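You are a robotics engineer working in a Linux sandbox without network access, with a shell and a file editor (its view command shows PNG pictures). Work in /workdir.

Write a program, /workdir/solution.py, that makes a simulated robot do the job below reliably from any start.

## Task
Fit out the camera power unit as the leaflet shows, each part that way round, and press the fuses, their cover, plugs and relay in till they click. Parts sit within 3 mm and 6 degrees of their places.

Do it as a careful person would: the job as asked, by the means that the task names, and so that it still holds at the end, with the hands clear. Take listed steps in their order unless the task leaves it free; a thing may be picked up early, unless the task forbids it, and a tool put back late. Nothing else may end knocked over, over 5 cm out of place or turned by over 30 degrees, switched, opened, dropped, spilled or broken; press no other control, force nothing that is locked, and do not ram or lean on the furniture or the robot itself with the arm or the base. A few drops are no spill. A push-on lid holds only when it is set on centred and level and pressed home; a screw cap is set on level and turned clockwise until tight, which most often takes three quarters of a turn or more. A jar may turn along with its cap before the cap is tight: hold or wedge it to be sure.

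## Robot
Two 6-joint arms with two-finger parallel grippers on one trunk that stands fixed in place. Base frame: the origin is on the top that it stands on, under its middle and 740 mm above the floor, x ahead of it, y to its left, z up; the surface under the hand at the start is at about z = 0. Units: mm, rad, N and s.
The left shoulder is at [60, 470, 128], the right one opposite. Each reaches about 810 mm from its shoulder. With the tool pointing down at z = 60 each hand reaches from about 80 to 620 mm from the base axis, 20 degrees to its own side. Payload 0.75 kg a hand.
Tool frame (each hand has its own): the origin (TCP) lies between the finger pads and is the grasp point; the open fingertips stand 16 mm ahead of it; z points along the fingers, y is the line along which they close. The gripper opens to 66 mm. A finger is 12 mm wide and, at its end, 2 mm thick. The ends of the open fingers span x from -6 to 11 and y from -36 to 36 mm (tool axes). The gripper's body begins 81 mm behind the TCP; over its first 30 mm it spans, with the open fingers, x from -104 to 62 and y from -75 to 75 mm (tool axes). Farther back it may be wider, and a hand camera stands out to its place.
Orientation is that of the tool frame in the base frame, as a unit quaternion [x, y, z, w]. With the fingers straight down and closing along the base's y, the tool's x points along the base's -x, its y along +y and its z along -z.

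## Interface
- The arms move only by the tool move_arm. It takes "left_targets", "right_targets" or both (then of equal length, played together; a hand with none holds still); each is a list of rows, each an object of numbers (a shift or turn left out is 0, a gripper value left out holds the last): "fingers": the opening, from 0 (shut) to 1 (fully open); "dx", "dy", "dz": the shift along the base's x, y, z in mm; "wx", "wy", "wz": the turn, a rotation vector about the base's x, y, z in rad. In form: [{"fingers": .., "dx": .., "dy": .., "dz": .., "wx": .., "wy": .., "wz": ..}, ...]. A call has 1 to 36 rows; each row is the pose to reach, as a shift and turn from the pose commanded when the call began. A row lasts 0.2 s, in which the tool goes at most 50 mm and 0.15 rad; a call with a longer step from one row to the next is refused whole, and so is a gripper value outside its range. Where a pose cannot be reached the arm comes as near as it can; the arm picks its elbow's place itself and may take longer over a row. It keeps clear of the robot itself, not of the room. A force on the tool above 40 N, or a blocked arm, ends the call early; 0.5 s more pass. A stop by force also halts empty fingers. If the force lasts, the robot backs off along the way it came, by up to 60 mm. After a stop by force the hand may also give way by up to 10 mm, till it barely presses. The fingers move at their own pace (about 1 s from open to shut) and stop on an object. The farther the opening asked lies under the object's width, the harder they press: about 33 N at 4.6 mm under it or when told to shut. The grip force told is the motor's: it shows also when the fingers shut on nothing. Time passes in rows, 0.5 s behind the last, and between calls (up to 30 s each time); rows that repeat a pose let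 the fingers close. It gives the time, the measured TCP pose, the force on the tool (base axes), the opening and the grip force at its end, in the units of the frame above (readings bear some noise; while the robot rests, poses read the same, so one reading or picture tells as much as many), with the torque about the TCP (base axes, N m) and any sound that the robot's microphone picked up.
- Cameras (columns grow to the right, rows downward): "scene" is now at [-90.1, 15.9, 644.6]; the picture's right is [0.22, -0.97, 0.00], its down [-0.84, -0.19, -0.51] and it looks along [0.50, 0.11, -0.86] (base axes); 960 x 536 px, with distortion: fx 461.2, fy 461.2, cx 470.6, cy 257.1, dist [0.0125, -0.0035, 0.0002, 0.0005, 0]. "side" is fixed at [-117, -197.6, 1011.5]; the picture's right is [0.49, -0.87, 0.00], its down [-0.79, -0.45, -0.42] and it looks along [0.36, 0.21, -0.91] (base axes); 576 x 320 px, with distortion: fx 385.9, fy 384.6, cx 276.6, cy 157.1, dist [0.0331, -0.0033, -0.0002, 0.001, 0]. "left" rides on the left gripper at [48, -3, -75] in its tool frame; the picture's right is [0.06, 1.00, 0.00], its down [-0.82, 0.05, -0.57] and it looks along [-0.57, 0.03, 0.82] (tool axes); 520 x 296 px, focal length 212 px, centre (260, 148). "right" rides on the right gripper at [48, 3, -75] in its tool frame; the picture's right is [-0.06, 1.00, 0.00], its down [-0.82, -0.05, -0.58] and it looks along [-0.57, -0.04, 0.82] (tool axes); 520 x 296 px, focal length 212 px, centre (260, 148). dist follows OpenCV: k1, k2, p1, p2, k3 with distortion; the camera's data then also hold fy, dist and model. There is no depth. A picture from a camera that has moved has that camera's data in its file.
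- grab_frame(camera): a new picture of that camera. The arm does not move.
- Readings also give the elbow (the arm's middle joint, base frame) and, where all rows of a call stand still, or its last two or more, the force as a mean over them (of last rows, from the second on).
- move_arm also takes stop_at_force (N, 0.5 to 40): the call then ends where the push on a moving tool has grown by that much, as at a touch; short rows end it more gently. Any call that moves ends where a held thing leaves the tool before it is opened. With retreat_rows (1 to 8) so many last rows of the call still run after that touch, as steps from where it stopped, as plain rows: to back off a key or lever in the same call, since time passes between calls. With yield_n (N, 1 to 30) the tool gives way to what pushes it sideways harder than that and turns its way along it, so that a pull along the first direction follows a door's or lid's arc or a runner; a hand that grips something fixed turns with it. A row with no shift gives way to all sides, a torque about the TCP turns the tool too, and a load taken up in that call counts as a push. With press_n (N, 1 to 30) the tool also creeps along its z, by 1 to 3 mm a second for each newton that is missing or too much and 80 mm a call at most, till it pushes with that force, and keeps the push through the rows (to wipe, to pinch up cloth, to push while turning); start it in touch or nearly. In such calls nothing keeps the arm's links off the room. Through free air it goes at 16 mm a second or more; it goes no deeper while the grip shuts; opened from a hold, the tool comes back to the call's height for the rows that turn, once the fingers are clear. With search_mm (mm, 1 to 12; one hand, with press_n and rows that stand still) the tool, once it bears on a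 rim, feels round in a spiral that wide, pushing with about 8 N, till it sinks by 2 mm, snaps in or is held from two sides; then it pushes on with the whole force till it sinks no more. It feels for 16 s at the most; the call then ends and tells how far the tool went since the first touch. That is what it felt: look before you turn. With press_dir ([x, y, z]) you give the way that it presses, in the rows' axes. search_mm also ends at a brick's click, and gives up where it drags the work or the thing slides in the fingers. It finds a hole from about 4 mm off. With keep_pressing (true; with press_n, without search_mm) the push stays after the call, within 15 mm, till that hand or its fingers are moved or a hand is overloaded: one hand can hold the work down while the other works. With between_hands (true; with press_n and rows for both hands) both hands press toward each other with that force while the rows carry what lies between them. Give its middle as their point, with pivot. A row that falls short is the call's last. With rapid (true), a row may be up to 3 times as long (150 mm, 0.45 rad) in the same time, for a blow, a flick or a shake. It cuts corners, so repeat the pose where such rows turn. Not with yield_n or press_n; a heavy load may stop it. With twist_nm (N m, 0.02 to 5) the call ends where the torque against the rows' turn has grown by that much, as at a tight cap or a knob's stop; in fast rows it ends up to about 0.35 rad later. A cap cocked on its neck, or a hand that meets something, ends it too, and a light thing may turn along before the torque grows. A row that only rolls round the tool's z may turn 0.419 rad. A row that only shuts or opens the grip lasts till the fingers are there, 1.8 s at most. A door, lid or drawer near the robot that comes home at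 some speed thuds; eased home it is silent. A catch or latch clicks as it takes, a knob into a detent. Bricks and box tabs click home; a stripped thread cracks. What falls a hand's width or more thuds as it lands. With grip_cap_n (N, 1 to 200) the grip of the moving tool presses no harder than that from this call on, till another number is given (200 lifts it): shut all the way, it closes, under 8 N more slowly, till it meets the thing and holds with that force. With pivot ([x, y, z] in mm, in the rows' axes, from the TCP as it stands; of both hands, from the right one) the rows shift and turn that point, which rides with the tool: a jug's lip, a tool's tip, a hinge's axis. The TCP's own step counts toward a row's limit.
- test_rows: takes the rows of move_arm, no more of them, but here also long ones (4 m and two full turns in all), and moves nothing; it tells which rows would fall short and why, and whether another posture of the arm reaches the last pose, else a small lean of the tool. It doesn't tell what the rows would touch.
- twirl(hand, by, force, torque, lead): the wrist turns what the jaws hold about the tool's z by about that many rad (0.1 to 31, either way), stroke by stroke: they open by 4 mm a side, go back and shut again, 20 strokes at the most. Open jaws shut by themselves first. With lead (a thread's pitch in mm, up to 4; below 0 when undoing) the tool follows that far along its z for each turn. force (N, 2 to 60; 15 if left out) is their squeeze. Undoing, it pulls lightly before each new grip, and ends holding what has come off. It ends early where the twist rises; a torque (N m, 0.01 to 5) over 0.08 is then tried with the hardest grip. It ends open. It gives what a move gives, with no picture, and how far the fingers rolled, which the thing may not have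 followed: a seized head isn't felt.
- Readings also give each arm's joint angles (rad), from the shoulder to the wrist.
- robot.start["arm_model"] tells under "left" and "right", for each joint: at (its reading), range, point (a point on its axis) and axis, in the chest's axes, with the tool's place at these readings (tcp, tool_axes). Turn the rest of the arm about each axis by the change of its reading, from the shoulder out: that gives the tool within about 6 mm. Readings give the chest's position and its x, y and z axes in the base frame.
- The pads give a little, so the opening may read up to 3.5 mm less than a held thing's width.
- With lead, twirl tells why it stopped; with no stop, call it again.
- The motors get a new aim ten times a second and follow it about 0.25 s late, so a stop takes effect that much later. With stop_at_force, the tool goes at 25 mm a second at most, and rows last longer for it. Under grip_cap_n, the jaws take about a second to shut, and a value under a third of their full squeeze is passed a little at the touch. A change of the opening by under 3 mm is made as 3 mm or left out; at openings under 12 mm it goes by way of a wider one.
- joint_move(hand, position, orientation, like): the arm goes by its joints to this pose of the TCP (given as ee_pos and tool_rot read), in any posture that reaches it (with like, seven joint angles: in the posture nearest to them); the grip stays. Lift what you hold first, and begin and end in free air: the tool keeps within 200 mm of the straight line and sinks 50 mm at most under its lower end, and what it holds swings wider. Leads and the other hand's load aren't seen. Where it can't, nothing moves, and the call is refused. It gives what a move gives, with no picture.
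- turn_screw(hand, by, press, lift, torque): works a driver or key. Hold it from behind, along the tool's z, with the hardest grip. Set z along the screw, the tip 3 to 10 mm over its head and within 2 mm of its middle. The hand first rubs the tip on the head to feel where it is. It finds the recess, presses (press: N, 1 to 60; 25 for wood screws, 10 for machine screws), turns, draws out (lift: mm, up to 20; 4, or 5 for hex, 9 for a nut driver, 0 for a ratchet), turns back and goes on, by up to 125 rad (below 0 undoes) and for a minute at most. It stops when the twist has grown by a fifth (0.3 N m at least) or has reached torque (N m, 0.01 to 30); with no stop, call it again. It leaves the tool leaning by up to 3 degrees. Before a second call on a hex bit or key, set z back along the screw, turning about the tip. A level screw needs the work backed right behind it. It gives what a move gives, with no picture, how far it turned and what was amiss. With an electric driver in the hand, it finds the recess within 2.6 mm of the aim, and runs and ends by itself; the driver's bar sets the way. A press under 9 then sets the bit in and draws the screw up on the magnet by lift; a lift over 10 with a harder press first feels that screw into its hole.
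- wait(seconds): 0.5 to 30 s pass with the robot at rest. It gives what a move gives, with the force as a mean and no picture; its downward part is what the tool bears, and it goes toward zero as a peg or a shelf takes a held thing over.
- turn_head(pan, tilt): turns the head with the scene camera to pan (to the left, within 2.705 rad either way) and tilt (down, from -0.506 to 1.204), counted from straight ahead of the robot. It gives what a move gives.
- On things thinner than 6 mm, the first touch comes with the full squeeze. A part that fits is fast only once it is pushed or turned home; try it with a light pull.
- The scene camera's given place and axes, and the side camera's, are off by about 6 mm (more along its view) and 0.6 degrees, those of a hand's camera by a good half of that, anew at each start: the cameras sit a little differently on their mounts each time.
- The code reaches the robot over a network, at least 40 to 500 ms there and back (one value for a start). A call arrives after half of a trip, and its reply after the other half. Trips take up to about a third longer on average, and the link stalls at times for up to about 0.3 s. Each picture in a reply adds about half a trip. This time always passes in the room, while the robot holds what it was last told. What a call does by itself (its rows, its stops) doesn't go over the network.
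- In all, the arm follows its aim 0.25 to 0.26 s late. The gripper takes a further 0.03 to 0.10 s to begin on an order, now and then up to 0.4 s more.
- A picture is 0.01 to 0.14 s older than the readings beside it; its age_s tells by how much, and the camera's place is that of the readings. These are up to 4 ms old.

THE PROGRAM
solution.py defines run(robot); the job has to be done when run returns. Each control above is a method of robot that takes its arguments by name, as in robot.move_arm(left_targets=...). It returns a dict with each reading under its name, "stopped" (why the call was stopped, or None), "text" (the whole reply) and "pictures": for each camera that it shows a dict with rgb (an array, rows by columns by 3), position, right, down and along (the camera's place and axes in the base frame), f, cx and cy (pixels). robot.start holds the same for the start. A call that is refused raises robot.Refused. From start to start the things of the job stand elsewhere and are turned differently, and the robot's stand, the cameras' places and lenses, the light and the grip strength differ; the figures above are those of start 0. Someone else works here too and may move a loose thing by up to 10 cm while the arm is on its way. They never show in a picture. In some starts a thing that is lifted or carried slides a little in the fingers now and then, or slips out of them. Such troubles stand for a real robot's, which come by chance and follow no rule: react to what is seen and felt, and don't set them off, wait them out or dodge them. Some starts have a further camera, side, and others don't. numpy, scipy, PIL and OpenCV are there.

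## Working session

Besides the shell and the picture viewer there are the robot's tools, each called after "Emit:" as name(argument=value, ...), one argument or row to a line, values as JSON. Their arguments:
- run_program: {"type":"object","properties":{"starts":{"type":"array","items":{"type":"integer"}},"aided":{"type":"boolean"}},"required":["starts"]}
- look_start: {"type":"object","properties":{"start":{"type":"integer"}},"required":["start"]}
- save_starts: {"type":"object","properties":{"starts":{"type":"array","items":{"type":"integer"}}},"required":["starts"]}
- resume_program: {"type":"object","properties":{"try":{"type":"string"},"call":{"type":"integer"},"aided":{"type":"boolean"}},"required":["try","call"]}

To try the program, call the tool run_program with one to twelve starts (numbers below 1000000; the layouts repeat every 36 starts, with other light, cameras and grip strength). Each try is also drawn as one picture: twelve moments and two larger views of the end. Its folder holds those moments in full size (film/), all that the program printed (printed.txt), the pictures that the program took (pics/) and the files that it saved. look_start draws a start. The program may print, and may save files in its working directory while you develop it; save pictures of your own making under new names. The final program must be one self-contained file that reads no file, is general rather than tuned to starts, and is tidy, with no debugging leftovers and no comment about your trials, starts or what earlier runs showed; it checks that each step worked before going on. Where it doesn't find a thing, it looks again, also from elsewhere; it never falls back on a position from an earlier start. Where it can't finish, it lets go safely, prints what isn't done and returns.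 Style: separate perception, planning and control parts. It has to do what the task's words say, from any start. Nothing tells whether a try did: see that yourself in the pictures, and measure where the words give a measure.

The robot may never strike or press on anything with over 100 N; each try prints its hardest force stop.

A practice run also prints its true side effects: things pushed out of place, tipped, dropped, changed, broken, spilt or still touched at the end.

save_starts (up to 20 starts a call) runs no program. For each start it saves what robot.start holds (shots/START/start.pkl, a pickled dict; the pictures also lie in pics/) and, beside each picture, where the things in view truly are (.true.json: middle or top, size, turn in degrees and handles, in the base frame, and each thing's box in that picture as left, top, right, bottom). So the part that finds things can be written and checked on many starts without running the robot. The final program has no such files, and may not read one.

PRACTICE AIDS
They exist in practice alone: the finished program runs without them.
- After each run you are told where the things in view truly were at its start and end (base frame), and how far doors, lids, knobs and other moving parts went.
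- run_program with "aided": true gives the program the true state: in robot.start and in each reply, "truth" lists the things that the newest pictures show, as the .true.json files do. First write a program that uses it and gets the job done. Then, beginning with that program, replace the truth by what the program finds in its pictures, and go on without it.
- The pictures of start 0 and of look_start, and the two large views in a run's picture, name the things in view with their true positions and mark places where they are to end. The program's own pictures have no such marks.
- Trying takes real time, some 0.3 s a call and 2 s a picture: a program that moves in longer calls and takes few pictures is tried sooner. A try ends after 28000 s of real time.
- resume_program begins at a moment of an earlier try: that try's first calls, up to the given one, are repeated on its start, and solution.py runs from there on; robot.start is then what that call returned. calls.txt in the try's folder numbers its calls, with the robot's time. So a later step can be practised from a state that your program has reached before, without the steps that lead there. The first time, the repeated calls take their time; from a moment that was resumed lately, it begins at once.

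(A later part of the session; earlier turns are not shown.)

```bash
cd /workdir; cat src/46_survey.py src/48_scene.py
```

```text
CELL = 2.0
GROUND = np.stack(np.meshgrid(np.arange(-70, 760, CELL), np.arange(-640, 700, CELL), 3.0, indexing="ij"), -1)[:, :, 0]
INSIDE = (np.indices((5, 5, 5)).reshape(3, -1).T + 0.7) / 5.4


def blurred(image, millimetres):
    image = np.asarray(image, "f4")
    if millimetres < 16:
        return cv2.GaussianBlur(image, (0, 0), millimetres / CELL)
    small = cv2.resize(image, None, fx=0.25, fy=0.25, interpolation=cv2.INTER_AREA)
    return cv2.resize(cv2.GaussianBlur(small, (0, 0), millimetres / CELL / 4), image.shape[1::-1])


def grown(mask, millimetres):
    """A mask widened, or with a negative width narrowed."""
    disc = cv2.getStructuringElement(cv2.MORPH_ELLIPSE, (2 * round(abs(millimetres) / CELL) + 1,) * 2)
    return (cv2.dilate if millimetres > 0 else cv2.erode)(mask.astype("u1"), disc) > 0


def patches(mask, least_area):
    """The connected pieces of a mask, the largest first."""
    _, labels, stats, _ = cv2.connectedComponentsWithStats(mask.astype("u1"))
    areas = stats[1:, cv2.CC_STAT_AREA] * CELL ** 2
    return [labels == label + 1 for label in np.argsort(-areas) if areas[label] >= least_area]


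def hull(mask):
    return cv2.fillConvexPoly(np.zeros(mask.shape, "u1"), cv2.convexHull(cv2.findNonZero(mask.astype("u1"))), 1) > 0


def tones(colours):
    """Colours as the logarithm of brightness and two chromas that don't change with the light."""
    bright = np.maximum(colours[..., :1], 0) + 3
    return np.concatenate([np.log(bright), colours[..., 1:] / bright], -1)


class Overview:
    """A picture spread out over the table, each cell with its tone relative to the bare table round it."""

    def __init__(self, picture):
        self.picture, self.pixels = picture, picture.project(GROUND)[0]
        self.seen = picture.shows(GROUND, 10)
        tone = tones(blurred(picture.sample(self.pixels), 1.2))
        smooth = blurred(tone, 2.0)
        near = self.seen & (abs(GROUND[..., 0] - 250) < 250) & (abs(GROUND[..., 1]) < 420)
        grey = near & (np.linalg.norm(smooth[..., 1:], axis=2) < 0.25)
        table = np.median(smooth[grey], axis=0) if grey.any() else np.zeros(3)
        grain = blurred(abs(tone[..., 0] - blurred(tone[..., 0], 4.0)), 3.0)
        even = self.seen & (grain < 0.012 + 2.5 * np.median(grain[grey if grey.any() else ...]))
        for step in range(6):
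            self.bare = (even if step else even & near) & np.all(abs(smooth - table) < (0.25, 0.06, 0.06), axis=2)
            self.bare = grown(grown(self.bare, -4), 4)
            weight = self.bare[..., None]
            table = np.dstack([(blurred(smooth[..., i] * self.bare, width) + 1e-3 * np.broadcast_to(table, tone.shape)[..., i])
                               / (blurred(weight, width) + 1e-3) for i, width in enumerate((30, 120, 120))])
        self.tone = tone - table

    def covered(self, things, margin=3):
        """The cells that these things stand on or hide."""
        return self.picture.sample(self.pixels, self.picture.mask_of(things, margin).astype("f4")) > 0.5

    def filled(self, shape, pose):
        """The share of a thing's place where something other than the bare table shows."""
        points = apply(pose, shape.low[0] + (shape.high[0] - shape.low[0]) * INSIDE)
        cells = (self.picture.point_at(self.picture.project(points)[0], GROUND[0, 0, 2]) - GROUND[0, 0])[:, 1::-1] / CELL
        return 1 - self.picture.sample(cells, self.bare.astype("f4")).mean()

    def coloured(self, colour, spread=0.22):
        """How much each cell has of a colour, about 1 at the most; a grey goes by darkness alone."""
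        wanted = tones(OPPONENT @ colour)
        strength, chroma = np.linalg.norm(wanted[1:]), np.linalg.norm(self.tone[..., 1:], axis=2)
        dark = np.clip(-self.tone[..., 0] / 0.7, 0, 1) * self.seen
        if strength < 0.1:
            return dark ** 2 * (chroma < 0.12)
        off = np.arccos(np.clip(self.tone[..., 1:] @ wanted[1:] / (strength * chroma + 1e-6), -1, 1))
        amount = np.exp(-0.5 * (off / spread) ** 2) * np.minimum(chroma / strength, strength / (chroma + 1e-6)) * self.seen
        return amount if strength > 0.4 else amount * np.minimum(2 * dark, 1)

    def seeds(self, kind, allowed, count):
        """The places that stand out most by the colour of a kind of part, long stripes aside."""
        size = kind.shape.high[kind.marker] - kind.shape.low[kind.marker]
        amount, length = blurred(self.coloured(kind.colour), 2.0), int((1.3 * size.max() + 25) / CELL)
        amount -= np.maximum(*(cv2.morphologyEx(amount, cv2.MORPH_OPEN, np.ones(line)) for line in ((1, length), (length, 1))))
        score = blurred(amount * allowed, np.median(size) / 3.5)
        cells = np.argwhere((score > 0.025) & (score >= cv2.dilate(score, np.ones((int(0.6 * size.max() / CELL) * 2 + 1,) * 2))))
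        cells = sorted(map(tuple, cells), key=lambda cell: -score[cell])[:count]
        return [self.picture.point_at(self.pixels[cell], size.min() / 2 if kind.small else kind.shape.centre[2]) for cell in cells]


def colour_match(picture, kind, pose):
    """How well the colour of what lies at this pose suits the kind, from 0 to 1."""
    low, high = kind.shape.low[kind.marker], kind.shape.high[kind.marker]
    pixels = picture.project(apply(pose, low + (high - low) * INSIDE))[0]
    drawn = picture.render(kind.shape, pose, pixels)[1]
    own = np.linalg.norm(tones(drawn)[:, 1:] - tones(OPPONENT @ kind.colour)[1:], axis=1) < 0.15
    seen, wanted = tones(picture.sample(pixels[own | ~own.any()]))[:, 1:], tones(OPPONENT @ kind.colour)[1:]
    seen, strength = np.median(seen, axis=0), np.linalg.norm(wanted)
    along = seen @ unit(wanted)
    misses = (along - 0.7 * strength) / (0.25 * strength + 0.08), np.linalg.norm(seen - along * unit(wanted)) / (0.2 * along + 0.06)
    return float(np.exp(-0.5 * np.sum(np.square(misses))))


def spot_parts(overview, kind, allowed, count):
    """Where parts of a kind seem to be: (score, pose), the likeliest first."""
    found, marker = [], (kind.shape.low[kind.marker] + kind.shape.high[kind.marker]) / 2
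    for seed in overview.seeds(kind, allowed, count):
        poses = [shift(*(seed - apply(pose, marker))[:2]) @ pose for pose in resting_poses(kind, 20 if kind.small else 8, False)]
        for reach in (7,) if kind.small else (45, 15):
            matches = match_looks(overview.picture, kind.shape, poses, reach)
            score, pose = max(((score * overview.filled(kind.shape, pose) ** 0.5, pose) for score, pose in matches),
                              key=lambda match: match[0])
            poses = [pose @ turn(2, yaw * DEG) for yaw in range(-9, 10, 3)]
        found.append((score * colour_match(overview.picture, kind, pose) ** 0.4, pose))
    return found


def find_parts(overview, parts, allowed, missed, least):
    """A pose for as many of the parts as show. The big ones go first, as they bear patches in the small ones' colours.

    A place where a closer look has missed a kind, given as (kind, point), counts for less.
    """
    found = {}
    for small in (False, True):
        options = []
        for kind in dict.fromkeys(part.kind for part in parts if part.kind.small == small):
            for score, pose in spot_parts(overview, kind, allowed, 3 + sum(part.kind is kind for part in parts)):
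                thing = Thing(kind.shape, pose)
                score -= 0.25 * sum(other is kind and np.linalg.norm((thing.centre - point)[:2]) < 18 for other, point in missed)
                options.append((score, kind, thing))
        for score, kind, thing in sorted(options, key=lambda option: -option[0]):
            part = next((part for part in parts if part.kind is kind and part not in found), None)
            apart = [other.shape.distances(apply(inverse(other.pose), [thing.centre]))[0] > 4 for other in found.values()]
            if part is not None and score > least and all(apart):
                found[part] = thing
                thing.score = score  #dev
        allowed = allowed & ~overview.covered(found.values(), 2)
    trace("  spotted", *["%s %d (%d %d)" % (p.kind.name[:4], 100 * t.score, *t.centre[:2]) for p, t in found.items()])  #dev
    return {part: thing.pose for part, thing in found.items()}


LEVEL = belief([8, 8, 0.05], [1e-4, 1e-4, 0.1])


def find_flat(picture, shape, places, degrees, reach):
    """The pose of a thing that stands level near one of the places, or None."""
    options = [option for place in places for option in
               match_looks(picture, shape, [shift(*place[:2]) @ turn(2, yaw * DEG) for yaw in degrees], reach)]
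    score, pose = max(options, key=lambda option: option[0], default=(0.0, None))
    return fit_edges([picture], shape, pose, LEVEL, (5, 4, 3, 2, 2)).pose if score > 0.45 else None


def find_chassis(overview):
    boards = patches(grown(overview.coloured(BOARD_GREEN, 0.3) > 0.3, 4), 6000)
    return find_flat(overview.picture, CHASSIS, [GROUND[board].mean(0) for board in boards[:2]], range(0, 360, 6), 75)


def camera_step(picture, seen, true):
    """How far a fixed camera is off its given place, from a picture that shows the chassis at `seen`."""
    prior = held_at(belief(6, 0.008), picture.pose[:3, 3] - true[:3, 3])
    return true @ inverse(fit_edges([picture], CHASSIS, seen, prior, (3, 2, 2, 2), anchor=true).pose)


def find_boards(overview):
    """The fuse stand, if it is in sight, and the other wooden boards with what they carry."""
    wood = grown(grown(overview.coloured(WOOD, 0.16) > 0.5, -2), 2) & (GROUND[..., 0] < 520) & (GROUND[..., 1] < 400)
    boards = [hull(grown(grown(board, -10), 10)) for board in patches(grown(grown(wood, 16), -16), 6000)]
    stand = find_flat(overview.picture, STAND, [GROUND[board].mean(0) for board in boards], range(-12, 13, 4), 25)
    things = [] if stand is None else [Thing(STAND, stand, 2.0)]
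    for board in boards:
        middle, size, degrees = cv2.minAreaRect(overview.picture.point_at(overview.pixels[board], 8.0)[:, :2].astype("f4"))
        if stand is None or np.linalg.norm(middle - stand[:2, 3]) > 70:
            shape = Shape(box(0, 0, *size, 0, 8, WOOD) + box(0, 0, size[0] - 22, size[1] - 22, 8, 32, WOOD))
            things.append(Thing(shape, shift(*middle) @ turn(2, degrees * DEG), 2.0))
    return things


def find_leaflet(picture):
    pose = shift(520, 130)
    for reach, width, span in ((220, 70, 0), (30, 130, 9), (10, 200, 3)):
        poses = [pose @ turn(2, yaw * DEG) @ LEAFLET_LEAN for yaw in np.unique(np.linspace(-span, span, 7))]
        score, leaning = max(match_looks(picture, LEAFLET, poses, reach, width), key=lambda match: match[0])
        pose = leaning @ inverse(LEAFLET_LEAN)
    return [Thing(LEAFLET, leaning, 6.0)] if score > 0.4 else []


def find_wall(overview):
    """The wall on the left, where the grey top ends in a warm colour."""
    rows = abs(GROUND[:, 0, 0] - 400) < 200
    warm = (np.median(overview.tone[rows, :, 2], axis=0) > 0.08) & (GROUND[0, :, 1] > 480)
    return [Thing(Shape(box(300, 50, 1500, 100, 0, 900, WOOD)), shift(0, GROUND[0, warm.argmax(), 1]), 8.0)] if warm.any() else []


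def find_clutter(overview, known):
    """All else on the table, in strips: what reaches to the far rim stands tall and leans away, the rest lies low."""
    other = grown(grown(overview.seen & ~overview.bare & ~overview.covered(known, 5), -7), 7)
    things = []
    for patch in patches(grown(grown(other, 14), -14), 900):
        boxes, tall = [], patch[-5].any()
        for column in range(0, patch.shape[1], 10):
            near, far = (pick(GROUND[patch[:, column:column + 10].any(1), 0, 0], default=None) for pick in (min, max))
            if near is not None:
                y = GROUND[0, column, 1] + 4.5 * CELL
                boxes += box((near + far) / 2, y, far - near + CELL, 10 * CELL, 0, 90 if tall else 55, BLACK)
                boxes += box(near + 120, y, 120, 10 * CELL, 90, 270, BLACK) * bool(tall)
        things.append(Thing(Shape(boxes, 50), np.eye(4), 4.0))
    return things


class Scene:
    """What is known of the table."""

    def __init__(self):
        self.parts, self.chassis, self.fixtures = parts_in_order(), Thing(CHASSIS), fixtures()
        self.cover = next(part for part in self.parts if part.kind.name == "fuse cover")
        self.scenery, self.clutter, self.missed = [], [], []
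        self.camera_step, self.picture, self.first_tones = np.eye(4), None, None

    def things(self, skip=()):
        everything = self.fixtures + [self.chassis] + self.scenery + self.parts + self.clutter
        return [thing for thing in everything if thing.pose is not None and thing not in skip]

    def seated(self):
        return [part for part in self.parts if part.seated]

    def within_reach(self):
        """The seated parts, but for the fuses once their cover is on."""
        return [part for part in self.seated() if not (self.cover.seated and part.kind.thin)]

    def stand(self):
        return [thing for thing in self.scenery if thing.shape is STAND]

    def place_chassis(self, pose):
        for part in self.seated():
            part.pose = pose @ inverse(self.chassis.pose) @ part.pose
        self.chassis.pose = pose

    def anchor(self, chassis):
        """Sets the head's camera right by the chassis' true pose, and reads its last picture again."""
        self.camera_step = camera_step(self.picture, self.chassis.pose, chassis)
        self.chassis.pose, self.first_tones = chassis, None
        self.update(self.picture)

    def open_cells(self, overview, skip=()):
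        """The cells where a loose part may show."""
        known = [thing for thing in self.things(skip) if thing not in self.clutter + self.stand()]
        return ~overview.covered(known, 1) & (GROUND[..., 1] > -430) & (GROUND[..., 0] < 640)

    def update(self, picture):
        """Takes in a picture from the head."""
        picture.pose = self.camera_step @ picture.pose
        self.picture, overview = picture, Overview(picture.without(self.fixtures))
        keep("survey", picture)  #dev
        self._follow_chassis(overview)
        self.scenery = find_boards(overview) + find_leaflet(picture) + find_wall(overview)
        self.first_tones = overview.tone if self.first_tones is None else self.first_tones
        changed = grown(np.linalg.norm(blurred(overview.tone - self.first_tones, 3.0), axis=2) > 0.15, 6)
        loose = [part for part in self.parts if not part.seated]
        allowed = self.open_cells(overview, loose) | (changed & self.open_cells(overview, loose + [self.chassis]))
        found = find_parts(overview, loose, allowed, self.missed, 0.3)
        for part in loose:
            part.pose, part.doubt = found.get(part), 2.0
        self.clutter = find_clutter(overview, self.things(self.clutter))

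    def _follow_chassis(self, overview):
        if self.chassis.pose is not None:
            fit = fit_edges([overview.picture.without(self.seated())], CHASSIS, self.chassis.pose, LEVEL, (3, 2, 2))
            trace("  chassis from the head", fit.share, fit.count, step_between(self.chassis.pose, fit.pose) * D)  #dev
            if fit.share > 0.6:
                return self.place_chassis(fit.pose)
        found = find_chassis(overview)
        if found is not None:
            self.place_chassis(found)

    def sight_chassis(self, picture):
        """Measures the chassis in a picture from the hand; False if it doesn't show where it was thought to be."""
        picture = picture.without([part for part in self.parts if part.pose is not None])
        fit = fit_edges([picture], CHASSIS, self.chassis.pose, belief(4, 0.01), (6, 4, 3, 2, 2))
        if fit.share < 0.6:
            fit = fit_edges([picture], CHASSIS, slide_edges(picture, CHASSIS, self.chassis.pose, 30), belief(6, 0.03), (8, 6, 4, 3, 2, 2))
        trace("    chassis", fit.share, fit.count, step_between(self.chassis.pose, fit.pose) * D)  #dev
        if fit.share < 0.6 or fit.count < 12:
            return False
        self.place_chassis(fit.pose)
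        return True

    def sight_neighbours(self, pictures, part):
        """Measures the stand and the chassis anew where the part lies close to them."""
        others = [other for other in self.parts if other.pose is not None]
        for thing in self.stand() + [self.chassis]:
            if thing.shape.distances(apply(inverse(thing.pose), [part.centre]))[0] < part.shape.size.max() / 2 + 30:
                fit = fit_edges([picture.without(others) for picture in pictures], thing.shape, thing.pose, belief(3, 0.01),
                                (7, 5, 3, 2, 2))
                trace("    neighbour", fit.share, fit.count, step_between(thing.pose, fit.pose) * D)  #dev
                if fit.share > 0.6 and thing is self.chassis:
                    self.place_chassis(fit.pose)
                elif fit.share > 0.6:
                    thing.pose, thing.doubt = fit.pose, 0.0
```

```bash
cd /workdir; cat src/50_planning.py src/52_grips.py; cat dev/devtools.py; cat build.py
```

```text
# ======================================================================================
# Planning
# ======================================================================================

FINGER_SECTIONS = np.array([[0.0, -2.6, 9.4, 1.8], [3.4, -2.6, 9.4, 2.0], [36.0, -14.5, 15.3, 17.6],
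                            [52.0, -20.0, 22.0, 24.0], [71.0, -27.0, 30.0, 36.0], [97.0, -27.0, 30.0, 42.0]])
TIP_CORNERS = np.array([[-2.6, 0.0, 16.0], [9.4, 0.0, 16.0]])
TIP = TIP_CORNERS.mean(0)


def finger_balls():
    """Balls (x, y, z, radius) that cover a finger, with y counted from its pad."""
    balls = []
    for back in (0, 3, 6, 9.5, 14, 19, 25, 33, 43, 55, 68, 83):
        low, high, thick = (np.interp(back, FINGER_SECTIONS[:, 0], column) for column in FINGER_SECTIONS.T[1:])
        balls += [(x, y, 16 - back, 0.06 * back) for x in np.linspace(low, high, 3) for y in (0, thick)]
    return np.array(balls)


def housing_balls():
    balls = [(0, 0, z, 38) for z in (-135, -165, -200)]
    for low, high in (((-22, -75, -111), (22, 75, -81)), ((-104, -21, -135), (-60, 21, -92)), ((26, -18, -100), (62, 18, -66))):
        axes = [np.linspace(start, end, int((end - start) / 19) + 2) for start, end in zip(low, high)]
        balls += [(*point, 4) for point in np.stack(np.meshgrid(*axes), -1).reshape(-1, 3)]
    return np.array(balls)


FINGER_BALLS, HOUSING_BALLS = finger_balls(), housing_balls()


def hand_balls(gap):
    fingers = FINGER_BALLS + [0, gap / 2, 0, 0]
    return np.vstack([fingers, fingers * [1, -1, 1, 1], HOUSING_BALLS])


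def load_balls(shape, grip):
    """Balls that cover a held part, in the tool's frame."""
    axes = [np.linspace(low, high, int((high - low) / 14) + 2) for low, high in shape.bounds.T]
    points = apply(inverse(grip), np.stack(np.meshgrid(*axes), -1).reshape(-1, 3))
    return np.c_[points, np.ones(len(points))]


def clearances(things, points, radii):
    """How far each ball keeps off the things, up to 30 mm."""
    least = np.full(len(points), 30.0)
    low, high = points.min(0) - 80, points.max(0) + 80
    for thing in things:
        corners = apply(thing.pose, thing.shape.corners)
        if np.all(corners.max(0) > low) and np.all(corners.min(0) < high):
            local, bounds = apply(inverse(thing.pose), points), thing.shape.bounds
            near = np.flatnonzero(np.maximum(bounds[0] - local, local - bounds[1]).max(1) - radii < 30 + thing.doubt)
            least[near] = np.minimum(least[near], thing.shape.distances(local[near]) - radii[near] - thing.doubt)
    return least


def strain(q):
    """A cost of a posture: it grows toward the joints' limits and a straight wrist or elbow, and is infinite beyond."""
    if q is None or q[4] < 0.25 or q[2] < 0.5 or np.any(abs(q - JOINT_LIMITS.mean(1)) > np.ptp(JOINT_LIMITS, axis=1) / 2 - 0.05):
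        return np.inf
    return 3 * max(0, 0.7 - q[4]) + 2 * max(0, 0.9 - q[2]) + 2 * max(0, q[2] - 2.6) + 2 * max(0, abs(q[5]) - 2.7)


def straight_path(kinematics, start, end, speed):
    """The joint readings along a straight move that starts and ends slowly; None where the arm can't follow."""
    step = step_between(start, end)
    rows = int(1.5 * max(np.linalg.norm(step[:3]), 300 * np.linalg.norm(step[3:])) / speed) + 1
    path = [kinematics.true_joints(moved(start, step * share)) for share in eased(rows)]
    if any(q is None for q in path) or (rows > 1 and abs(np.diff(path, axis=0)).max() > 0.6):
        return None
    return path


class Planner:
    """Finds postures and ways for one arm among the things on the table."""

    def __init__(self, kinematics, scene):
        self.kinematics, self.scene = kinematics, scene

    def clearance(self, path, balls, skip=()):
        """For each posture, how far the arm and these balls on its tool keep off the things, the table and itself."""
        things = self.scene.things(skip)
        points, own = [], []
        for q in path:
            frames = self.kinematics.frames(q)
            shoulder, elbow, wrist = frames[1][:3, 3], frames[2][:3, 3], frames[3][:3, 3]
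            hand = apply(self.kinematics.true_pose(q), balls[:, :3])
            bend = apply(frames[1], UPPER_ARM * [0, 0, 1])
            points.append(np.vstack([hand, np.linspace(elbow, wrist, 7), np.linspace(bend, shoulder, 6)[:3]]))
            upper_arm = np.linspace(elbow, shoulder, 8)[2:]
            own.append((np.linalg.norm(hand[:, None] - upper_arm, axis=2).min(1) - balls[:, 3]).min() - 48)
        points, radii = np.vstack(points), np.tile(np.r_[balls[:, 3], 45, np.full(6, 34), 45, 38, 34], len(path))
        least = np.minimum(clearances(things, points, radii), np.where(radii < 0.7, points[:, 2] + 4, points[:, 2] - radii))
        return np.minimum(least.reshape(len(path), -1).min(1), own)

    def posture(self, pose):
        q = self.kinematics.true_joints(pose)
        return q if strain(q) < np.inf else None

    def room_at(self, poses, gap, skip=()):
        """The least clearance of the hand at these poses; minus infinity where one is out of reach."""
        path = [self.posture(pose) for pose in poses]
        return -np.inf if any(q is None for q in path) else self.clearance(path, hand_balls(gap), skip).min()

    def _swing(self, start, end, speed):
        """From joints to joints, without sinking under the heights at the ends."""
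        ends = self.kinematics.true_pose(start), self.kinematics.true_pose(end)
        rows = int(1.5 * max(np.linalg.norm(ends[1][:3, 3] - ends[0][:3, 3]), 300 * abs(end - start).max()) / speed) + 1
        path = []
        for share in eased(rows):
            q = start + (end - start) * share
            pose = self.kinematics.true_pose(q)
            level = self.posture(shift(z=ends[0][2, 3] * (1 - share) + ends[1][2, 3] * share - pose[2, 3]) @ pose)
            path.append(q if level is None or abs(level - q).max() > 0.5 else level)
        return path

    def _ways(self, start, goal, speed):
        ends = self.kinematics.true_pose(start), self.kinematics.true_pose(goal)
        middle = (start + goal) / 2
        vias = [np.r_[middle[0] + aside, shoulder, elbow, 0, 1.5, middle[5]]
                for aside in (0, -0.35, 0.35) for shoulder, elbow in ((-0.1, 1.7), (-0.2, 1.3), (0.2, 1.1))]
        for via in [None] + vias:
            for height in (0, 50, 70, 90, 115, 150, 200, 260):
                tops = [shift(z=max(0, height - pose[2, 3])) @ pose for pose in ends]
                up = straight_path(self.kinematics, ends[0], tops[0], 0.7 * speed)
                down = straight_path(self.kinematics, tops[1], ends[1], 0.6 * speed)
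                over = self.posture(tops[1])
                if up is not None and down is not None and over is not None:
                    stops = [up[-1], over] if via is None else [up[-1], via, over]
                    yield up + [q for pair in zip(stops, stops[1:]) for q in self._swing(*pair, speed)] + down

    def route(self, start, pose, balls, margin, speed, skip=()):
        """The lowest way to a pose that keeps the margin, but for near its ends; None if there is none."""
        goal = self.posture(pose)
        if goal is None:
            return None
        at_ends = self.clearance([start, goal], balls, skip)
        for path in self._ways(start, goal, speed):
            fine = [q for before, after in zip([start] + path, path) for q in ((before + after) / 2, after)]
            tips = np.array([self.kinematics.true_pose(q)[:3, 3] for q in [start] + fine])
            gone = np.cumsum(np.linalg.norm(np.diff(tips, axis=0), axis=1))
            needed = np.minimum(np.minimum(at_ends[0] + 0.1 * gone, at_ends[1] + 0.1 * (gone[-1] - gone)) - 1.5, margin)
            if all(np.all(self.clearance(fine[first::4], balls, skip) >= needed[first::4]) for first in range(min(4, len(fine)))):
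                return path
        return None

    def views(self, point, distance, tilts=(-10, 0, 15), margin=14.0, skip=()):
        """Poses from which the camera sees a point past the fingers, with their joint readings."""
        mount = self.kinematics.mount
        sight = mount[:3, 3] + mount[:3, :3] @ unit(np.array([0, -0.08, 1.0])) * distance
        things, found = self.scene.things(skip), []
        for yaw in np.arange(12) * 30 * DEG:
            for tilt in tilts:
                pose = shift(*point) @ turn(2, yaw) @ turn(1, tilt * DEG) @ DOWN @ shift(*-sight)
                q = self.posture(pose)
                if q is not None and self.clearance([q], hand_balls(FULL_GAP))[0] > margin:
                    ray = np.linspace(point, apply(pose, mount[:3, 3]), 16)[1:]
                    found.append(View(pose, q, unit(ray[-1] - point), min(0, clearances(things, ray, np.full(15, 8.0)).min())))
        return found


@dataclass
class View:
    pose: np.ndarray
    q: np.ndarray
    toward: np.ndarray
    blocked: float


def best_view(views, q, earlier=()):
    """A view with nothing in the way, near the present posture and from another side than the earlier ones."""
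    def cost(view):
        alike = max((view.toward @ toward for toward in earlier), default=0.0)
        return strain(view.q) - 0.3 * view.blocked + 0.4 * abs(view.q - q).max() + 12 * max(0, alike - 0.72)
    return min(views, key=cost, default=None)


def spread_views(views, q, count):
    """So many views that differ most in their joints, in an order that keeps the ways short."""
    if not views:
        return []
    weights = np.array([3.0, 2.5, 2.5, 1.0, 1.3, 0.6])
    chosen = [min(views, key=lambda view: abs(view.q - q).max())]
    while len(chosen) < min(count, len(views)):
        chosen.append(max(views, key=lambda view: min(np.linalg.norm((view.q - other.q) * weights) for other in chosen)
                          - strain(view.q)))
    order = [chosen.pop(0)]
    while chosen:
        order.append(chosen.pop(int(np.argmin([abs(view.q - order[-1].q).max() for view in chosen]))))
    return order


@dataclass
class Grip:
    """A way to hold a part: the tool's pose in the part's frame, and the width between the pads."""
    pose: np.ndarray
    width: float
    depth: float
    cost: float
    fitting: bool


def grips_on(kind, pose):
    """The ways to hold a part that lies like this; with the fitting ones it can be put into its seat."""
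    low, high = kind.shape.low[0], kind.shape.high[0]
    centre = (low + high) / 2 if kind.small else kind.shape.centre
    upward = int(abs(pose[2, :3]).argmax())
    up = np.eye(3)[upward] * np.sign(pose[2, upward])
    grips = []
    for across in (axis for axis in range(3) if axis != upward and kind.shape.size[axis] < FULL_GAP - 8):
        width = kind.shape.size[across]
        for closing in (np.eye(3)[across], -np.eye(3)[across]):
            along = np.cross(closing, up)
            length, height = abs(along) @ (high - low), abs(up) @ (high - low)
            frame = make_pose(np.where(closing, kind.shape.centre, centre), np.c_[along, closing, up])
            awkward = 0.0 if across == 1 else 1.0 if across == 0 else 2.0 + 20 / height
            full = min(kind.grip_depth, height - 0.3)
            for depth in (full, 0.65 * full):
                tilts = [(tilt, -0.5 * depth * np.tan(tilt * DEG), up[2] > 0) for tilt in (0, -15, 15, -30, 30, 40)]
                if along[2] < 0:
                    tilts += [(tilt, 0.35 * full - length / 2, True) for tilt in (-50, -44)]
                for tilt, forward, fitting in tilts:
                    tool = turn(1, tilt * DEG) @ DOWN
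                    corners = apply(tool, TIP_CORNERS)
                    lowest = corners[corners[:, 2].argmin()]
                    anchor = lowest[0] if tilt < -40 else corners[:, 0].mean()
                    tool = shift(forward - anchor, 0, height / 2 - depth - lowest[2]) @ tool
                    lean = 0.1 * (tilt + 50) if tilt < -40 else abs(tilt) / 25
                    grips.append(Grip(frame @ tool, width, depth, awkward + lean + 2 * (depth < full), fitting))
    return sorted(grips, key=lambda grip: grip.cost)


def opening_for(planner, part, pose, grip):
    """The widest useful opening with which the hand comes down over the part unhindered, and its clearance."""
    tool = pose @ grip.pose
    best = (-np.inf, 0.0)
    for slack in (7.0, 4.0, 2.5):
        gap = min(grip.width + 2 * slack, FULL_GAP)
        room = planner.room_at([tool, shift(z=grip.depth + 8) @ tool], gap, [part])
        best = max(best, (min(room, 1.5), gap))
        if room > 1.5 or room < -6:
            break
    return best[::-1]


def seats_of(part, chassis):
    return [chassis @ part.seat @ turn(2, 2 * np.pi * way / part.kind.ways_round) for way in range(part.kind.ways_round)]


def best_seat(planner, part, chassis, held, width):
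    """Which way round a part held like this goes into its seat best, and the cost of that."""
    options = []
    for way, seat in enumerate(seats_of(part, chassis)):
        tool = seat @ held
        poses = [shift(z=height) @ tool for height in (part.kind.entry, part.kind.rim + 20)]
        room = planner.room_at(poses, min(width + 8, FULL_GAP), [part])
        if room > -0.5:
            options.append((strain(planner.posture(poses[0])) + max(0, 1 - room / 2), way))
    return min(options, default=(np.inf, None))[::-1]


@dataclass
class Move:
    """One handling of a part: into its seat, or, where it has a place, onto the table."""
    side: str
    grip: Grip
    gap: float
    cost: float
    place: np.ndarray = None


def picks(planner, side, part, pose, fitting):
    """The moves that can begin on a part at this pose, about the cheapest first."""
    for grip in grips_on(part.kind, pose):
        q = planner.posture(pose @ grip.pose)
        if q is not None and (grip.fitting or not fitting):
            gap, room = opening_for(planner, part, pose, grip)
            if room > -2.5:
                yield Move(side, grip, gap, grip.cost + strain(q) + 2 * (1.5 - room) + max(0, 14 + grip.width - gap) / 8)


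def fitting_move(planner, part, pose, chassis):
    """The best way for the left hand to take the part from this pose straight into its seat."""
    best = None
    for move in picks(planner, "left", part, pose, True):
        if best is not None and move.grip.cost >= best.cost:
            break
        move.cost += best_seat(planner, part, chassis, move.grip.pose, move.grip.width)[1]
        if move.cost < (np.inf if best is None else best.cost):
            best = move
    return best


def free_spots(things, part, chassis):
    """Places on the table with room round them; the roomy ones near the chassis and between the arms come first."""
    spots = np.mgrid[120:441:20, -220:421:20, 5:6].reshape(3, -1).T.astype(float)
    room = clearances(things, spots, np.full(len(spots), np.linalg.norm(part.shape.size) / 2 + 18))
    costs = np.linalg.norm(spots - (chassis[:3, 3] + [-60, -90, 0]), axis=1) - 6 * room
    return spots[room > 0][np.argsort(costs[room > 0])] * [1, 1, 0]


def staging_move(planners, sides, part, chassis):
    """A move that lays the part down where the left hand can take it for its seat, or at least can take it."""
    moves = [move for side in sides for move in picks(planners[side], side, part, part.pose, False)]
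    moves = sorted((move for move in moves if move.grip.cost < 8), key=lambda move: move.cost)[:6]
    if not moves:
        return None
    upward = int(abs(part.pose[2, :3]).argmax())
    up = np.eye(3)[upward] * np.sign(part.pose[2, upward])
    flat = resting(part.shape, make_pose(rotation=Rotation.align_vectors([[0, 0, 1]], [up])[0].as_matrix()))
    spots, left = free_spots(planners["left"].scene.things([part]), part, chassis), planners["left"]
    for final in (True, False):
        best = None
        for rank, spot in enumerate(spots):
            for yaw in np.arange(12) * 30 * DEG:
                place = shift(*spot) @ turn(2, yaw) @ flat
                able = [move for move in moves if (final or move.side == "right")
                        and planners[move.side].posture(place @ move.grip.pose) is not None]
                if not able:
                    continue
                onward = fitting_move(left, part, place, chassis) if final else next(picks(left, "left", part, place, False), None)
                for move in able if onward else ():
                    planner = planners[move.side]
                    cost = move.cost + onward.cost + strain(planner.posture(place @ move.grip.pose)) + 0.01 * rank
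                    if (best is None or cost < best.cost) and opening_for(planner, part, place, move.grip)[1] >= 1.5:
                        best = Move(move.side, move.grip, move.gap, cost, place)
            if best is not None and best.cost - moves[0].cost < 1.0 + 0.05 * rank:
                break
        if best is not None:
            return best
    return None


def next_move(planners, sides, part, chassis):
    """The part's next handling by one of these hands: straight into its seat if that is easy, else by way of the table."""
    move = fitting_move(planners["left"], part, part.pose, chassis) if "left" in sides else None
    if move is None or move.cost > 3:
        return staging_move(planners, sides, part, chassis) or move
    return move


def pressing_tool(planner, part, seat, q):
    """The tool's pose in the part's frame, and its opening, with both fingertips side by side on the part's top."""
    lengthwise = turn(2, 0.0 if part.shape.size[1] >= part.shape.size[0] else np.pi / 2)
    gap = min(0.45 * part.shape.size[:2].max(), 50.0)

    def cost(tool):
        joints = planner.posture(seat @ tool)
        if joints is None:
            return np.inf
        return strain(joints) + 0.2 * abs(joints - q).max() + max(0, 3 - planner.room_at([seat @ tool], gap, [part]))

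    return min((shift(z=part.shape.size[2]) @ lengthwise @ turn(2, yaw) @ DOWN @ shift(*-TIP) for yaw in (0, np.pi)), key=cost), gap


import pickle,time,os,builtins
np.set_printoptions(precision=1,suppress=True,linewidth=220)
_T0=time.time(); _N=[0]; _R=[None]; D=np.array([1,1,1,57,57,57]); STATE=None
def trace(*a):
    with open('trace.txt','a') as f: print('%4d %4d %3d'%(time.time()-_T0,_R[0].n if _R[0] else 0,_N[0]),*[round(float(x),2) if isinstance(x,(float,np.floating)) else x for x in a],file=f)
def keep(name,picture=None,items=(),**more):
    _N[0]+=1; os.makedirs('keep',exist_ok=True); d=dict(more,truth=_R[0].truth)
    if picture is not None: d.update(colours=picture.colours.astype('f2'),focal=picture.focal,centre=picture.centre,pose=picture.pose,hidden=np.packbits(picture.hidden),items=list(items))
    pickle.dump(d,open('keep/%03d_%s.pkl'%(_N[0],name.replace(' ','_')),'wb')); return _N[0]
def trace_text(reply):
    odd=[l for l in reply.get('text','').splitlines() if not l.startswith(('clock','left_','right_','chest','head pan','stops so far','hardest press','left joints allow','right joints allow','taken'))]
    if odd: trace('TEXT',' | '.join(odd).replace('; the commanded pose is now the measured one','')[:300])
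class Counted:
    def __init__(s,robot): s._r=robot; s.n=0; s.start=robot.start if not STATE else dict(robot.start,pictures={h:dict(position=apply(make_pose(robot.start[h+'_ee_pos'],Rotation.from_quat(robot.start[h+'_tool_rot']).as_matrix()),Kinematics(h).read_mount[:3,3])) for h in ('left','right')}); s.Refused=robot.Refused; s.truth=None; _R[0]=s
    def __getattr__(s,name):
        f=getattr(s._r,name)
        def g(*a,**k):
            s.n+=1; r=f(*a,**k)
            if name=='grab_frame': s.truth=r.get('truth')
            return r
        return g
NAMES={'supply':'supply module','battery':'backup battery','plug':'output plug','relay':'blue relay'}
def truth_note(job,part):
    T=_R[0].truth
    if not T: return ''
    ch=[t for t in T if t['name']=='power unit chassis']; ts=[t for t in T if t['name']==NAMES.get(part.kind.name,part.kind.name)]
    if not ts or not ch: return ''
    C=shift(*ch[0]['centre'][:2])@turn(2,ch[0]['yaw']*DEG+np.pi/2); want=apply(C@part.seat,part.shape.centre)
    t=min(ts,key=lambda t:np.linalg.norm(np.array(t['centre'])-want)); return 'TRUE %s y%d t%d'%((np.array(t['centre'])-want).round(1),t['yaw'],t.get('tilt',0))
def _pack(t): return ({id(STAND):'stand',id(LEAFLET):'leaflet'}.get(id(t.shape)) or [(l,h,(60,60,60)) for l,h in zip(t.shape.low,t.shape.high)],t.pose,t.doubt)
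def _unpack(b,T,u): return Thing(STAND if b=='stand' else LEAFLET if b=='leaflet' else Shape(b,50),T,u)
def checkpoint(name,job):
    c,s=job.cell,job.scene; n=_R[0].n; os.makedirs('keep',exist_ok=True)
    d=dict(n=n,N=_N[0],arms={h:dict(errors=a.kinematics.errors,mount=a.kinematics.mount,rm=a.kinematics.read_mount,fs=a.friction.state.copy(),fd=a.friction.doubt.copy(),aim=a.aim,sure=a.sure,sounds=list(a.sounds)) for h,a in c.arms.items()},
           cal=set(c.calibrated),parked=set(c.parked),chassis=s.chassis.pose,step=s.camera_step,tones=None if s.first_tones is None else s.first_tones.astype('f2'),
           parts=[(p.pose,p.doubt,p.seat,p.seated,p.done,p.last_seen,p.clicked) for p in s.parts],scenery=[_pack(t) for t in s.scenery],clutter=[_pack(t) for t in s.clutter])
    h=job.hold; d['hold']=h and (h.arm.side,s.parts.index(h.part),(h.grip.pose,h.grip.width,h.grip.depth,h.grip.cost,h.grip.fitting),h.origin,h.grasp,h.tool)
    pickle.dump(d,open('keep/state_%d.pkl'%n,'wb')); trace('CHECKPOINT',n,name)
def restore(job,path):
    d=pickle.load(open(path,'rb')); c,s=job.cell,job.scene; s.chassis.pose=d['chassis']; c.calibrated,c.parked=d['cal'],d['parked']; s.camera_step=d['step']
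    s.first_tones=None if d['tones'] is None else d['tones'].astype('f4')
    for h,x in d['arms'].items():
        a=c.arms[h]; a.kinematics.errors,a.kinematics.mount,a.friction.state,a.friction.doubt,a.aim,a.sure,a.sounds=x['errors'],x['mount'],x['fs'],x['fd'],x['aim'],x['sure'],x['sounds']; a.kinematics.read_mount=x.get('rm',a.kinematics.read_mount)
    for p,x in zip(s.parts,d['parts']): p.pose,p.doubt,p.seat,p.seated,p.done,p.last_seen,p.clicked=(*x,x[4])[:7]
    s.scenery=[_unpack(*x) for x in d['scenery']]; s.clutter=[_unpack(*x) for x in d['clutter']]
    h=d.get('hold'); job.hold=h and Hold(c.arms[h[0]],s.parts[h[1]],Grip(*h[2]),*h[3:])
    return d
def resumed(job):
    if STATE: d=restore(job,STATE); _R[0].n=d['n']; _N[0]=d['N']
    return job
import sys,glob,re
"""build.py [final | experiment-file]"""
mode=sys.argv[1] if len(sys.argv)>1 else 'dev'
text=''.join(open(f).read() for f in sorted(glob.glob('/workdir/src/[1-8]*.py')))
if mode=='final':
    text=''.join(l for l in text.splitlines(True) if not l.rstrip().endswith('#dev'))
else:
    text+=open('/workdir/dev/devtools.py').read()
    if mode!='dev': text+=open(mode).read()
open('/workdir/solution.py','w').write(text.rstrip()+'\n'); compile(text,'solution.py','exec'); print(len(text.splitlines()),'lines')
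```

View /workdir/start0/pics/000_scene.png

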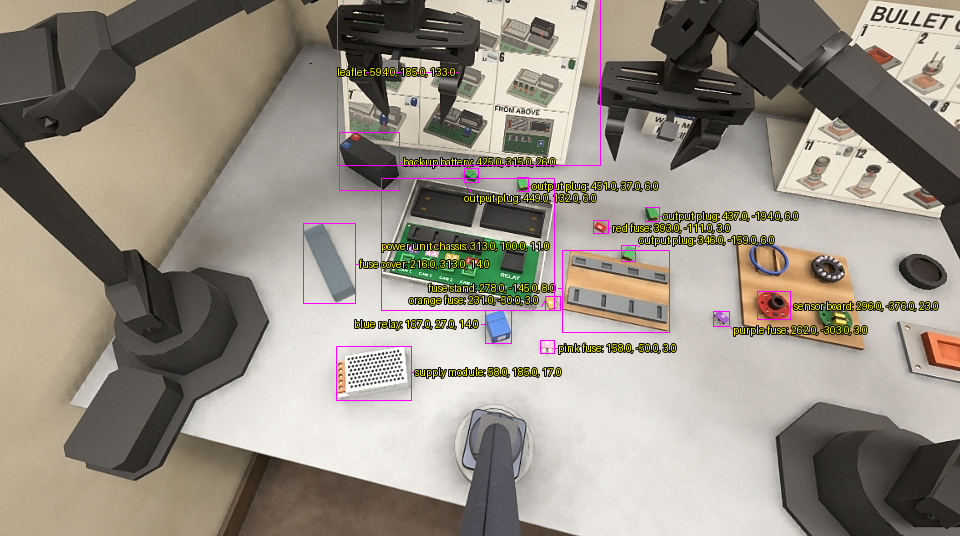

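```bash
cd /workdir; cat dev/lib.py dev/p1.py dev/tr.sh dev/f2.py dev/e22.py dev/ed.py dev/kv.py; ls runs | tail -40; du -sh runs; df -h . | tail -1
```

```text
import glob,pickle,sys,os,time,json
sys.path.insert(0,'/workdir/dev'); sys.path.insert(0,'/workdir')
from mont import mont
VERBOSE=[True]
def trace(*a):
    if VERBOSE[0]: print(*a)
def keep(*a,**k): pass
for _f in sorted(glob.glob('/workdir/src/[1-8]*.py')): exec(compile(open(_f).read(),_f,'exec'))
np.set_printoptions(precision=2,suppress=True,linewidth=200)
def rgb(p): return np.clip(p.colours@np.linalg.inv(OPPONENT).T,0,255).astype('u1')[:,:,::-1]
def draw(p,items,s=2,mask=False,im=None):
    im=cv2.resize(rgb(p) if im is None else im,None,fx=s,fy=s,interpolation=cv2.INTER_CUBIC)
    if mask:
        c=cv2.findContours(cv2.resize(p.hidden.astype('u1'),None,fx=s,fy=s),cv2.RETR_LIST,cv2.CHAIN_APPROX_SIMPLE)[0]; cv2.drawContours(im,c,-1,(0,255,255),1)
    for sh,T in items:
        e=edges_as_seen(p,sh,T); uv=p.project(apply(T,e.points))[0]
        for a,b in zip(uv-e.tangents*.6,uv+e.tangents*.6): cv2.line(im,tuple(np.int32(((a+.5)*s-.5)*16)),tuple(np.int32(((b+.5)*s-.5)*16)),(255,0,255),1,cv2.LINE_AA,4)
    return im
def trace_text(r): pass
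def shapes():
    d={p.kind.name:p.shape for p in parts_in_order()}; d.update(chassis=CHASSIS,stand=STAND); return d
def load(f):
    d=pickle.load(open(f,'rb')); c=d['colours'].astype('f4')
    d['p']=Picture(c,d['focal'],d['centre'],d['pose'],np.unpackbits(d['hidden'])[:c.shape[0]*c.shape[1]].reshape(c.shape[:2])>0); return d
def zoomed(p,point,span,items=(),half=150,gain=1.0):
    px,depth=p.project(point); z=2*half/(span*p.focal/depth)
    v=Picture(p.colours,p.focal,p.centre,p.pose).crop(px,half,z); v.colours=v.colours*gain; a=rgb(v).copy()
    for sh,T in items:
        e=edges_as_seen(p,sh,T)
        for u in v.project(apply(T,e.points))[0]: cv2.circle(a,tuple(np.int32(np.clip(u,-99,999)*16)),14,(255,0,255),-1,cv2.LINE_AA,4)
    return a[::-1,::-1].copy()
def rectify(p,T,xr,yr,h,s=6,axes=(0,1,2),step=10):
    X,Y=np.meshgrid(np.arange(xr[0],xr[1],1/s),np.arange(yr[1],yr[0],-1/s)); P=np.zeros(X.shape+(3,)); P[...,axes[0]]=X; P[...,axes[1]]=Y; P[...,axes[2]]=h
    a=rgb(Picture(p.sample(p.project(apply(T,P))[0]),1,0,None)).copy()
    if step:
        for x in range(int(np.ceil(xr[0]/step))*step,int(xr[1]),step): cv2.line(a,(int((x-xr[0])*s),0),(int((x-xr[0])*s),8),(255,0,255),1); cv2.putText(a,str(x),(int((x-xr[0])*s)-8,a.shape[0]-3),0,.35,(255,0,255))
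        for y in range(int(np.ceil(yr[0]/step))*step,int(yr[1]),step): cv2.line(a,(0,int((yr[1]-y)*s)),(8,int((yr[1]-y)*s)),(255,0,255),1); cv2.putText(a,str(y),(10,int((yr[1]-y)*s)+4),0,.35,(255,0,255))
    return a
from lib import *
exec(open('/workdir/dev/devtools.py').read().split('def _pack')[1].join(['def _pack','']).split('def resumed')[0])
class FakeRobot:
    Refused=RuntimeError
    def __init__(s,n=0): s.start=pickle.load(open('/workdir/shots/%d/start.pkl'%n,'rb'))
def job_at(path):
    j=Job(FakeRobot()); restore(j,path); return j
if __name__=='__main__':
    print(sorted(glob.glob('runs/023_start5/keep/state*')))
    j=job_at('runs/023_start5/keep/state_123.pkl' if len(sys.argv)<2 else sys.argv[1]); part=j.scene.parts[2]
    d=load(sorted(glob.glob('runs/023_start5/keep/*look_purple*'))[3]); part.pose=d['items'][0][1]
    st=j.scene.stand()[0]; print('stand',st.pose[:3,3],heading(st.pose[:3,0])*57,st.doubt,'part in stand',(inverse(st.pose)@part.pose).round(2))
    for t in j.scene.things([part]): 
        dd=t.shape.distances(apply(inverse(t.pose),[part.centre]))[0]
        if dd<40: print('near',t.shape.size,t.centre,t.doubt,dd)
    for side in ('left','right'):
        pl=j.cell.planners[side]
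        for g in grips_on(part.kind,part.pose):
            if pl.posture(part.pose@g.pose) is not None: 
                r=opening_for(pl,part,part.pose,g)
                if r[1]>-4.5: print(side,g.width,round(g.depth,1),round(g.cost,2),g.fitting,np.round(r,1))
    cv2.imwrite('view/a.png',zoomed(d['p'],part.centre,110,[(STAND,st.pose),(part.shape,part.pose)],300))
#!/bin/bash
# tr.sh dir [from-line] [lines] [width]
tail -n +${2:-1} $1/trace.txt | head -n ${3:-1000} | sed 's/np.float64//g; s/  */ /g; s/\[ /[/g; s/ \]/]/g; s/-0\.\([] ]\)/0\1/g; s/\([0-9]\)\.\([] ]\)/\1\2/g' | cut -c1-${4:-190}
import sys,glob,re
for r in [x for a in sys.argv[1:] for x in sorted(glob.glob('/workdir/runs/'+a))]:
    L=open(r+'/trace.txt').read().replace('. ',' ').replace('.]',']'); L=re.sub(r' +',' ',L).replace('[ ','[').replace(' ]',']').splitlines(); cur=None; pick=''
    for l in L:
        w=l.split(); t=' '.join(w[3:])
        if t.startswith('pick'): pick=re.search(r'depth (\S+)',t).group(1)+' '+t[t.index('['):t.index(']')+1]
        if t.startswith('CHECKPOINT'):
            if cur: print(cur); cur=None
            if 'insert' in t and 'fuse' in t and 'cover' not in t: cur=r[-12:].replace('_start',':')+' '+t.split()[1]+' '+t.split()[3][:3]+' '+pick; last=''; k=0
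        if cur:
            if t.startswith('off seat'): last=' held '+t[9:t.index(']')+1].rsplit(' ',3)[0]+'] '+t[t.index('TRUE')+5:] if 'TRUE' in t else t
            if 'snap' in t: cur+=' SNAP'
            if 'SLID' in t: cur+=' SLID'
            if t.startswith('inspect') and k<2: cur+=last+' > '+(t[t.index('TRUE')+5:] if 'TRUE' in t else t); last=''; k+=1
    if cur: print(cur)
import os
_S=os.getcwd().split('_start')[-1]
STATE='/workdir/runs/024_start%s/keep/state_%d.pkl'%(_S,{'3':128,'2':165,'7':173}[_S])
def run(robot):
    robot=Counted(robot); job=resumed(Job(robot)); part=job.hold.part
    job.cell.travel=lambda *a,**k: None
    def out():
        job.left.rise(14,4); part.clicked=False; job.left.sounds.clear(); job.left.move(shift(*np.random.uniform(-3,3,2),10)@job.left.pose,4)
    job.let_go=out
    for k in range(5): job.insert()
def sub(f,a,b):
    f=f if '/' in f else '/workdir/src/'+f
    s=open(f).read(); assert s.count(a)==1,(f,a,s.count(a)); open(f,'w').write(s.replace(a,b))
"""kv.py run-dir span(0=whole) cols overlay numbers..."""
from lib import *
S=shapes(); run=sys.argv[1]; span=float(sys.argv[2]); ims=[]; lab=[]
for n in sys.argv[5:]:
    for f in sorted(glob.glob(f'{run}/keep/{int(n):03d}_*' if n.isdigit() else f'{run}/keep/*{n}*')):
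        d=load(f); it=[(S[k],T) for k,T in d['items'] if T is not None]; ov=it if sys.argv[4]=='1' else []
        if span: ims.append(zoomed(d['p'],apply(it[0][1],it[0][0].centre),span,ov,120))
        else: ims.append(draw(d['p'],ov,1.5 if int(sys.argv[3])<3 else 1)[::-1,::-1].copy())
        lab.append(os.path.basename(f)[:-4])
mont(ims,int(sys.argv[3]),1,False,labels=lab)
008_start6
008_start7
008_start8
008_start9
009_start12
009_start13
010_start1
011_start13
012_start1
012_start13
013_start0
014_start0
015_start0
015_start3
015_start4
016_start0
017_start0
018_start0
019_start0
019_start4
019_start5
020_start0
021_start0
021_start3
021_start4
021_start5
022_start5
023_start3
023_start4
023_start5
023_start8
024_start1
024_start2
024_start3
024_start5
024_start7
024_start8
025_start3
026_start2
027_start1
4.8G	runs
/dev/vda        252G  7.1G   75G   9% /
```

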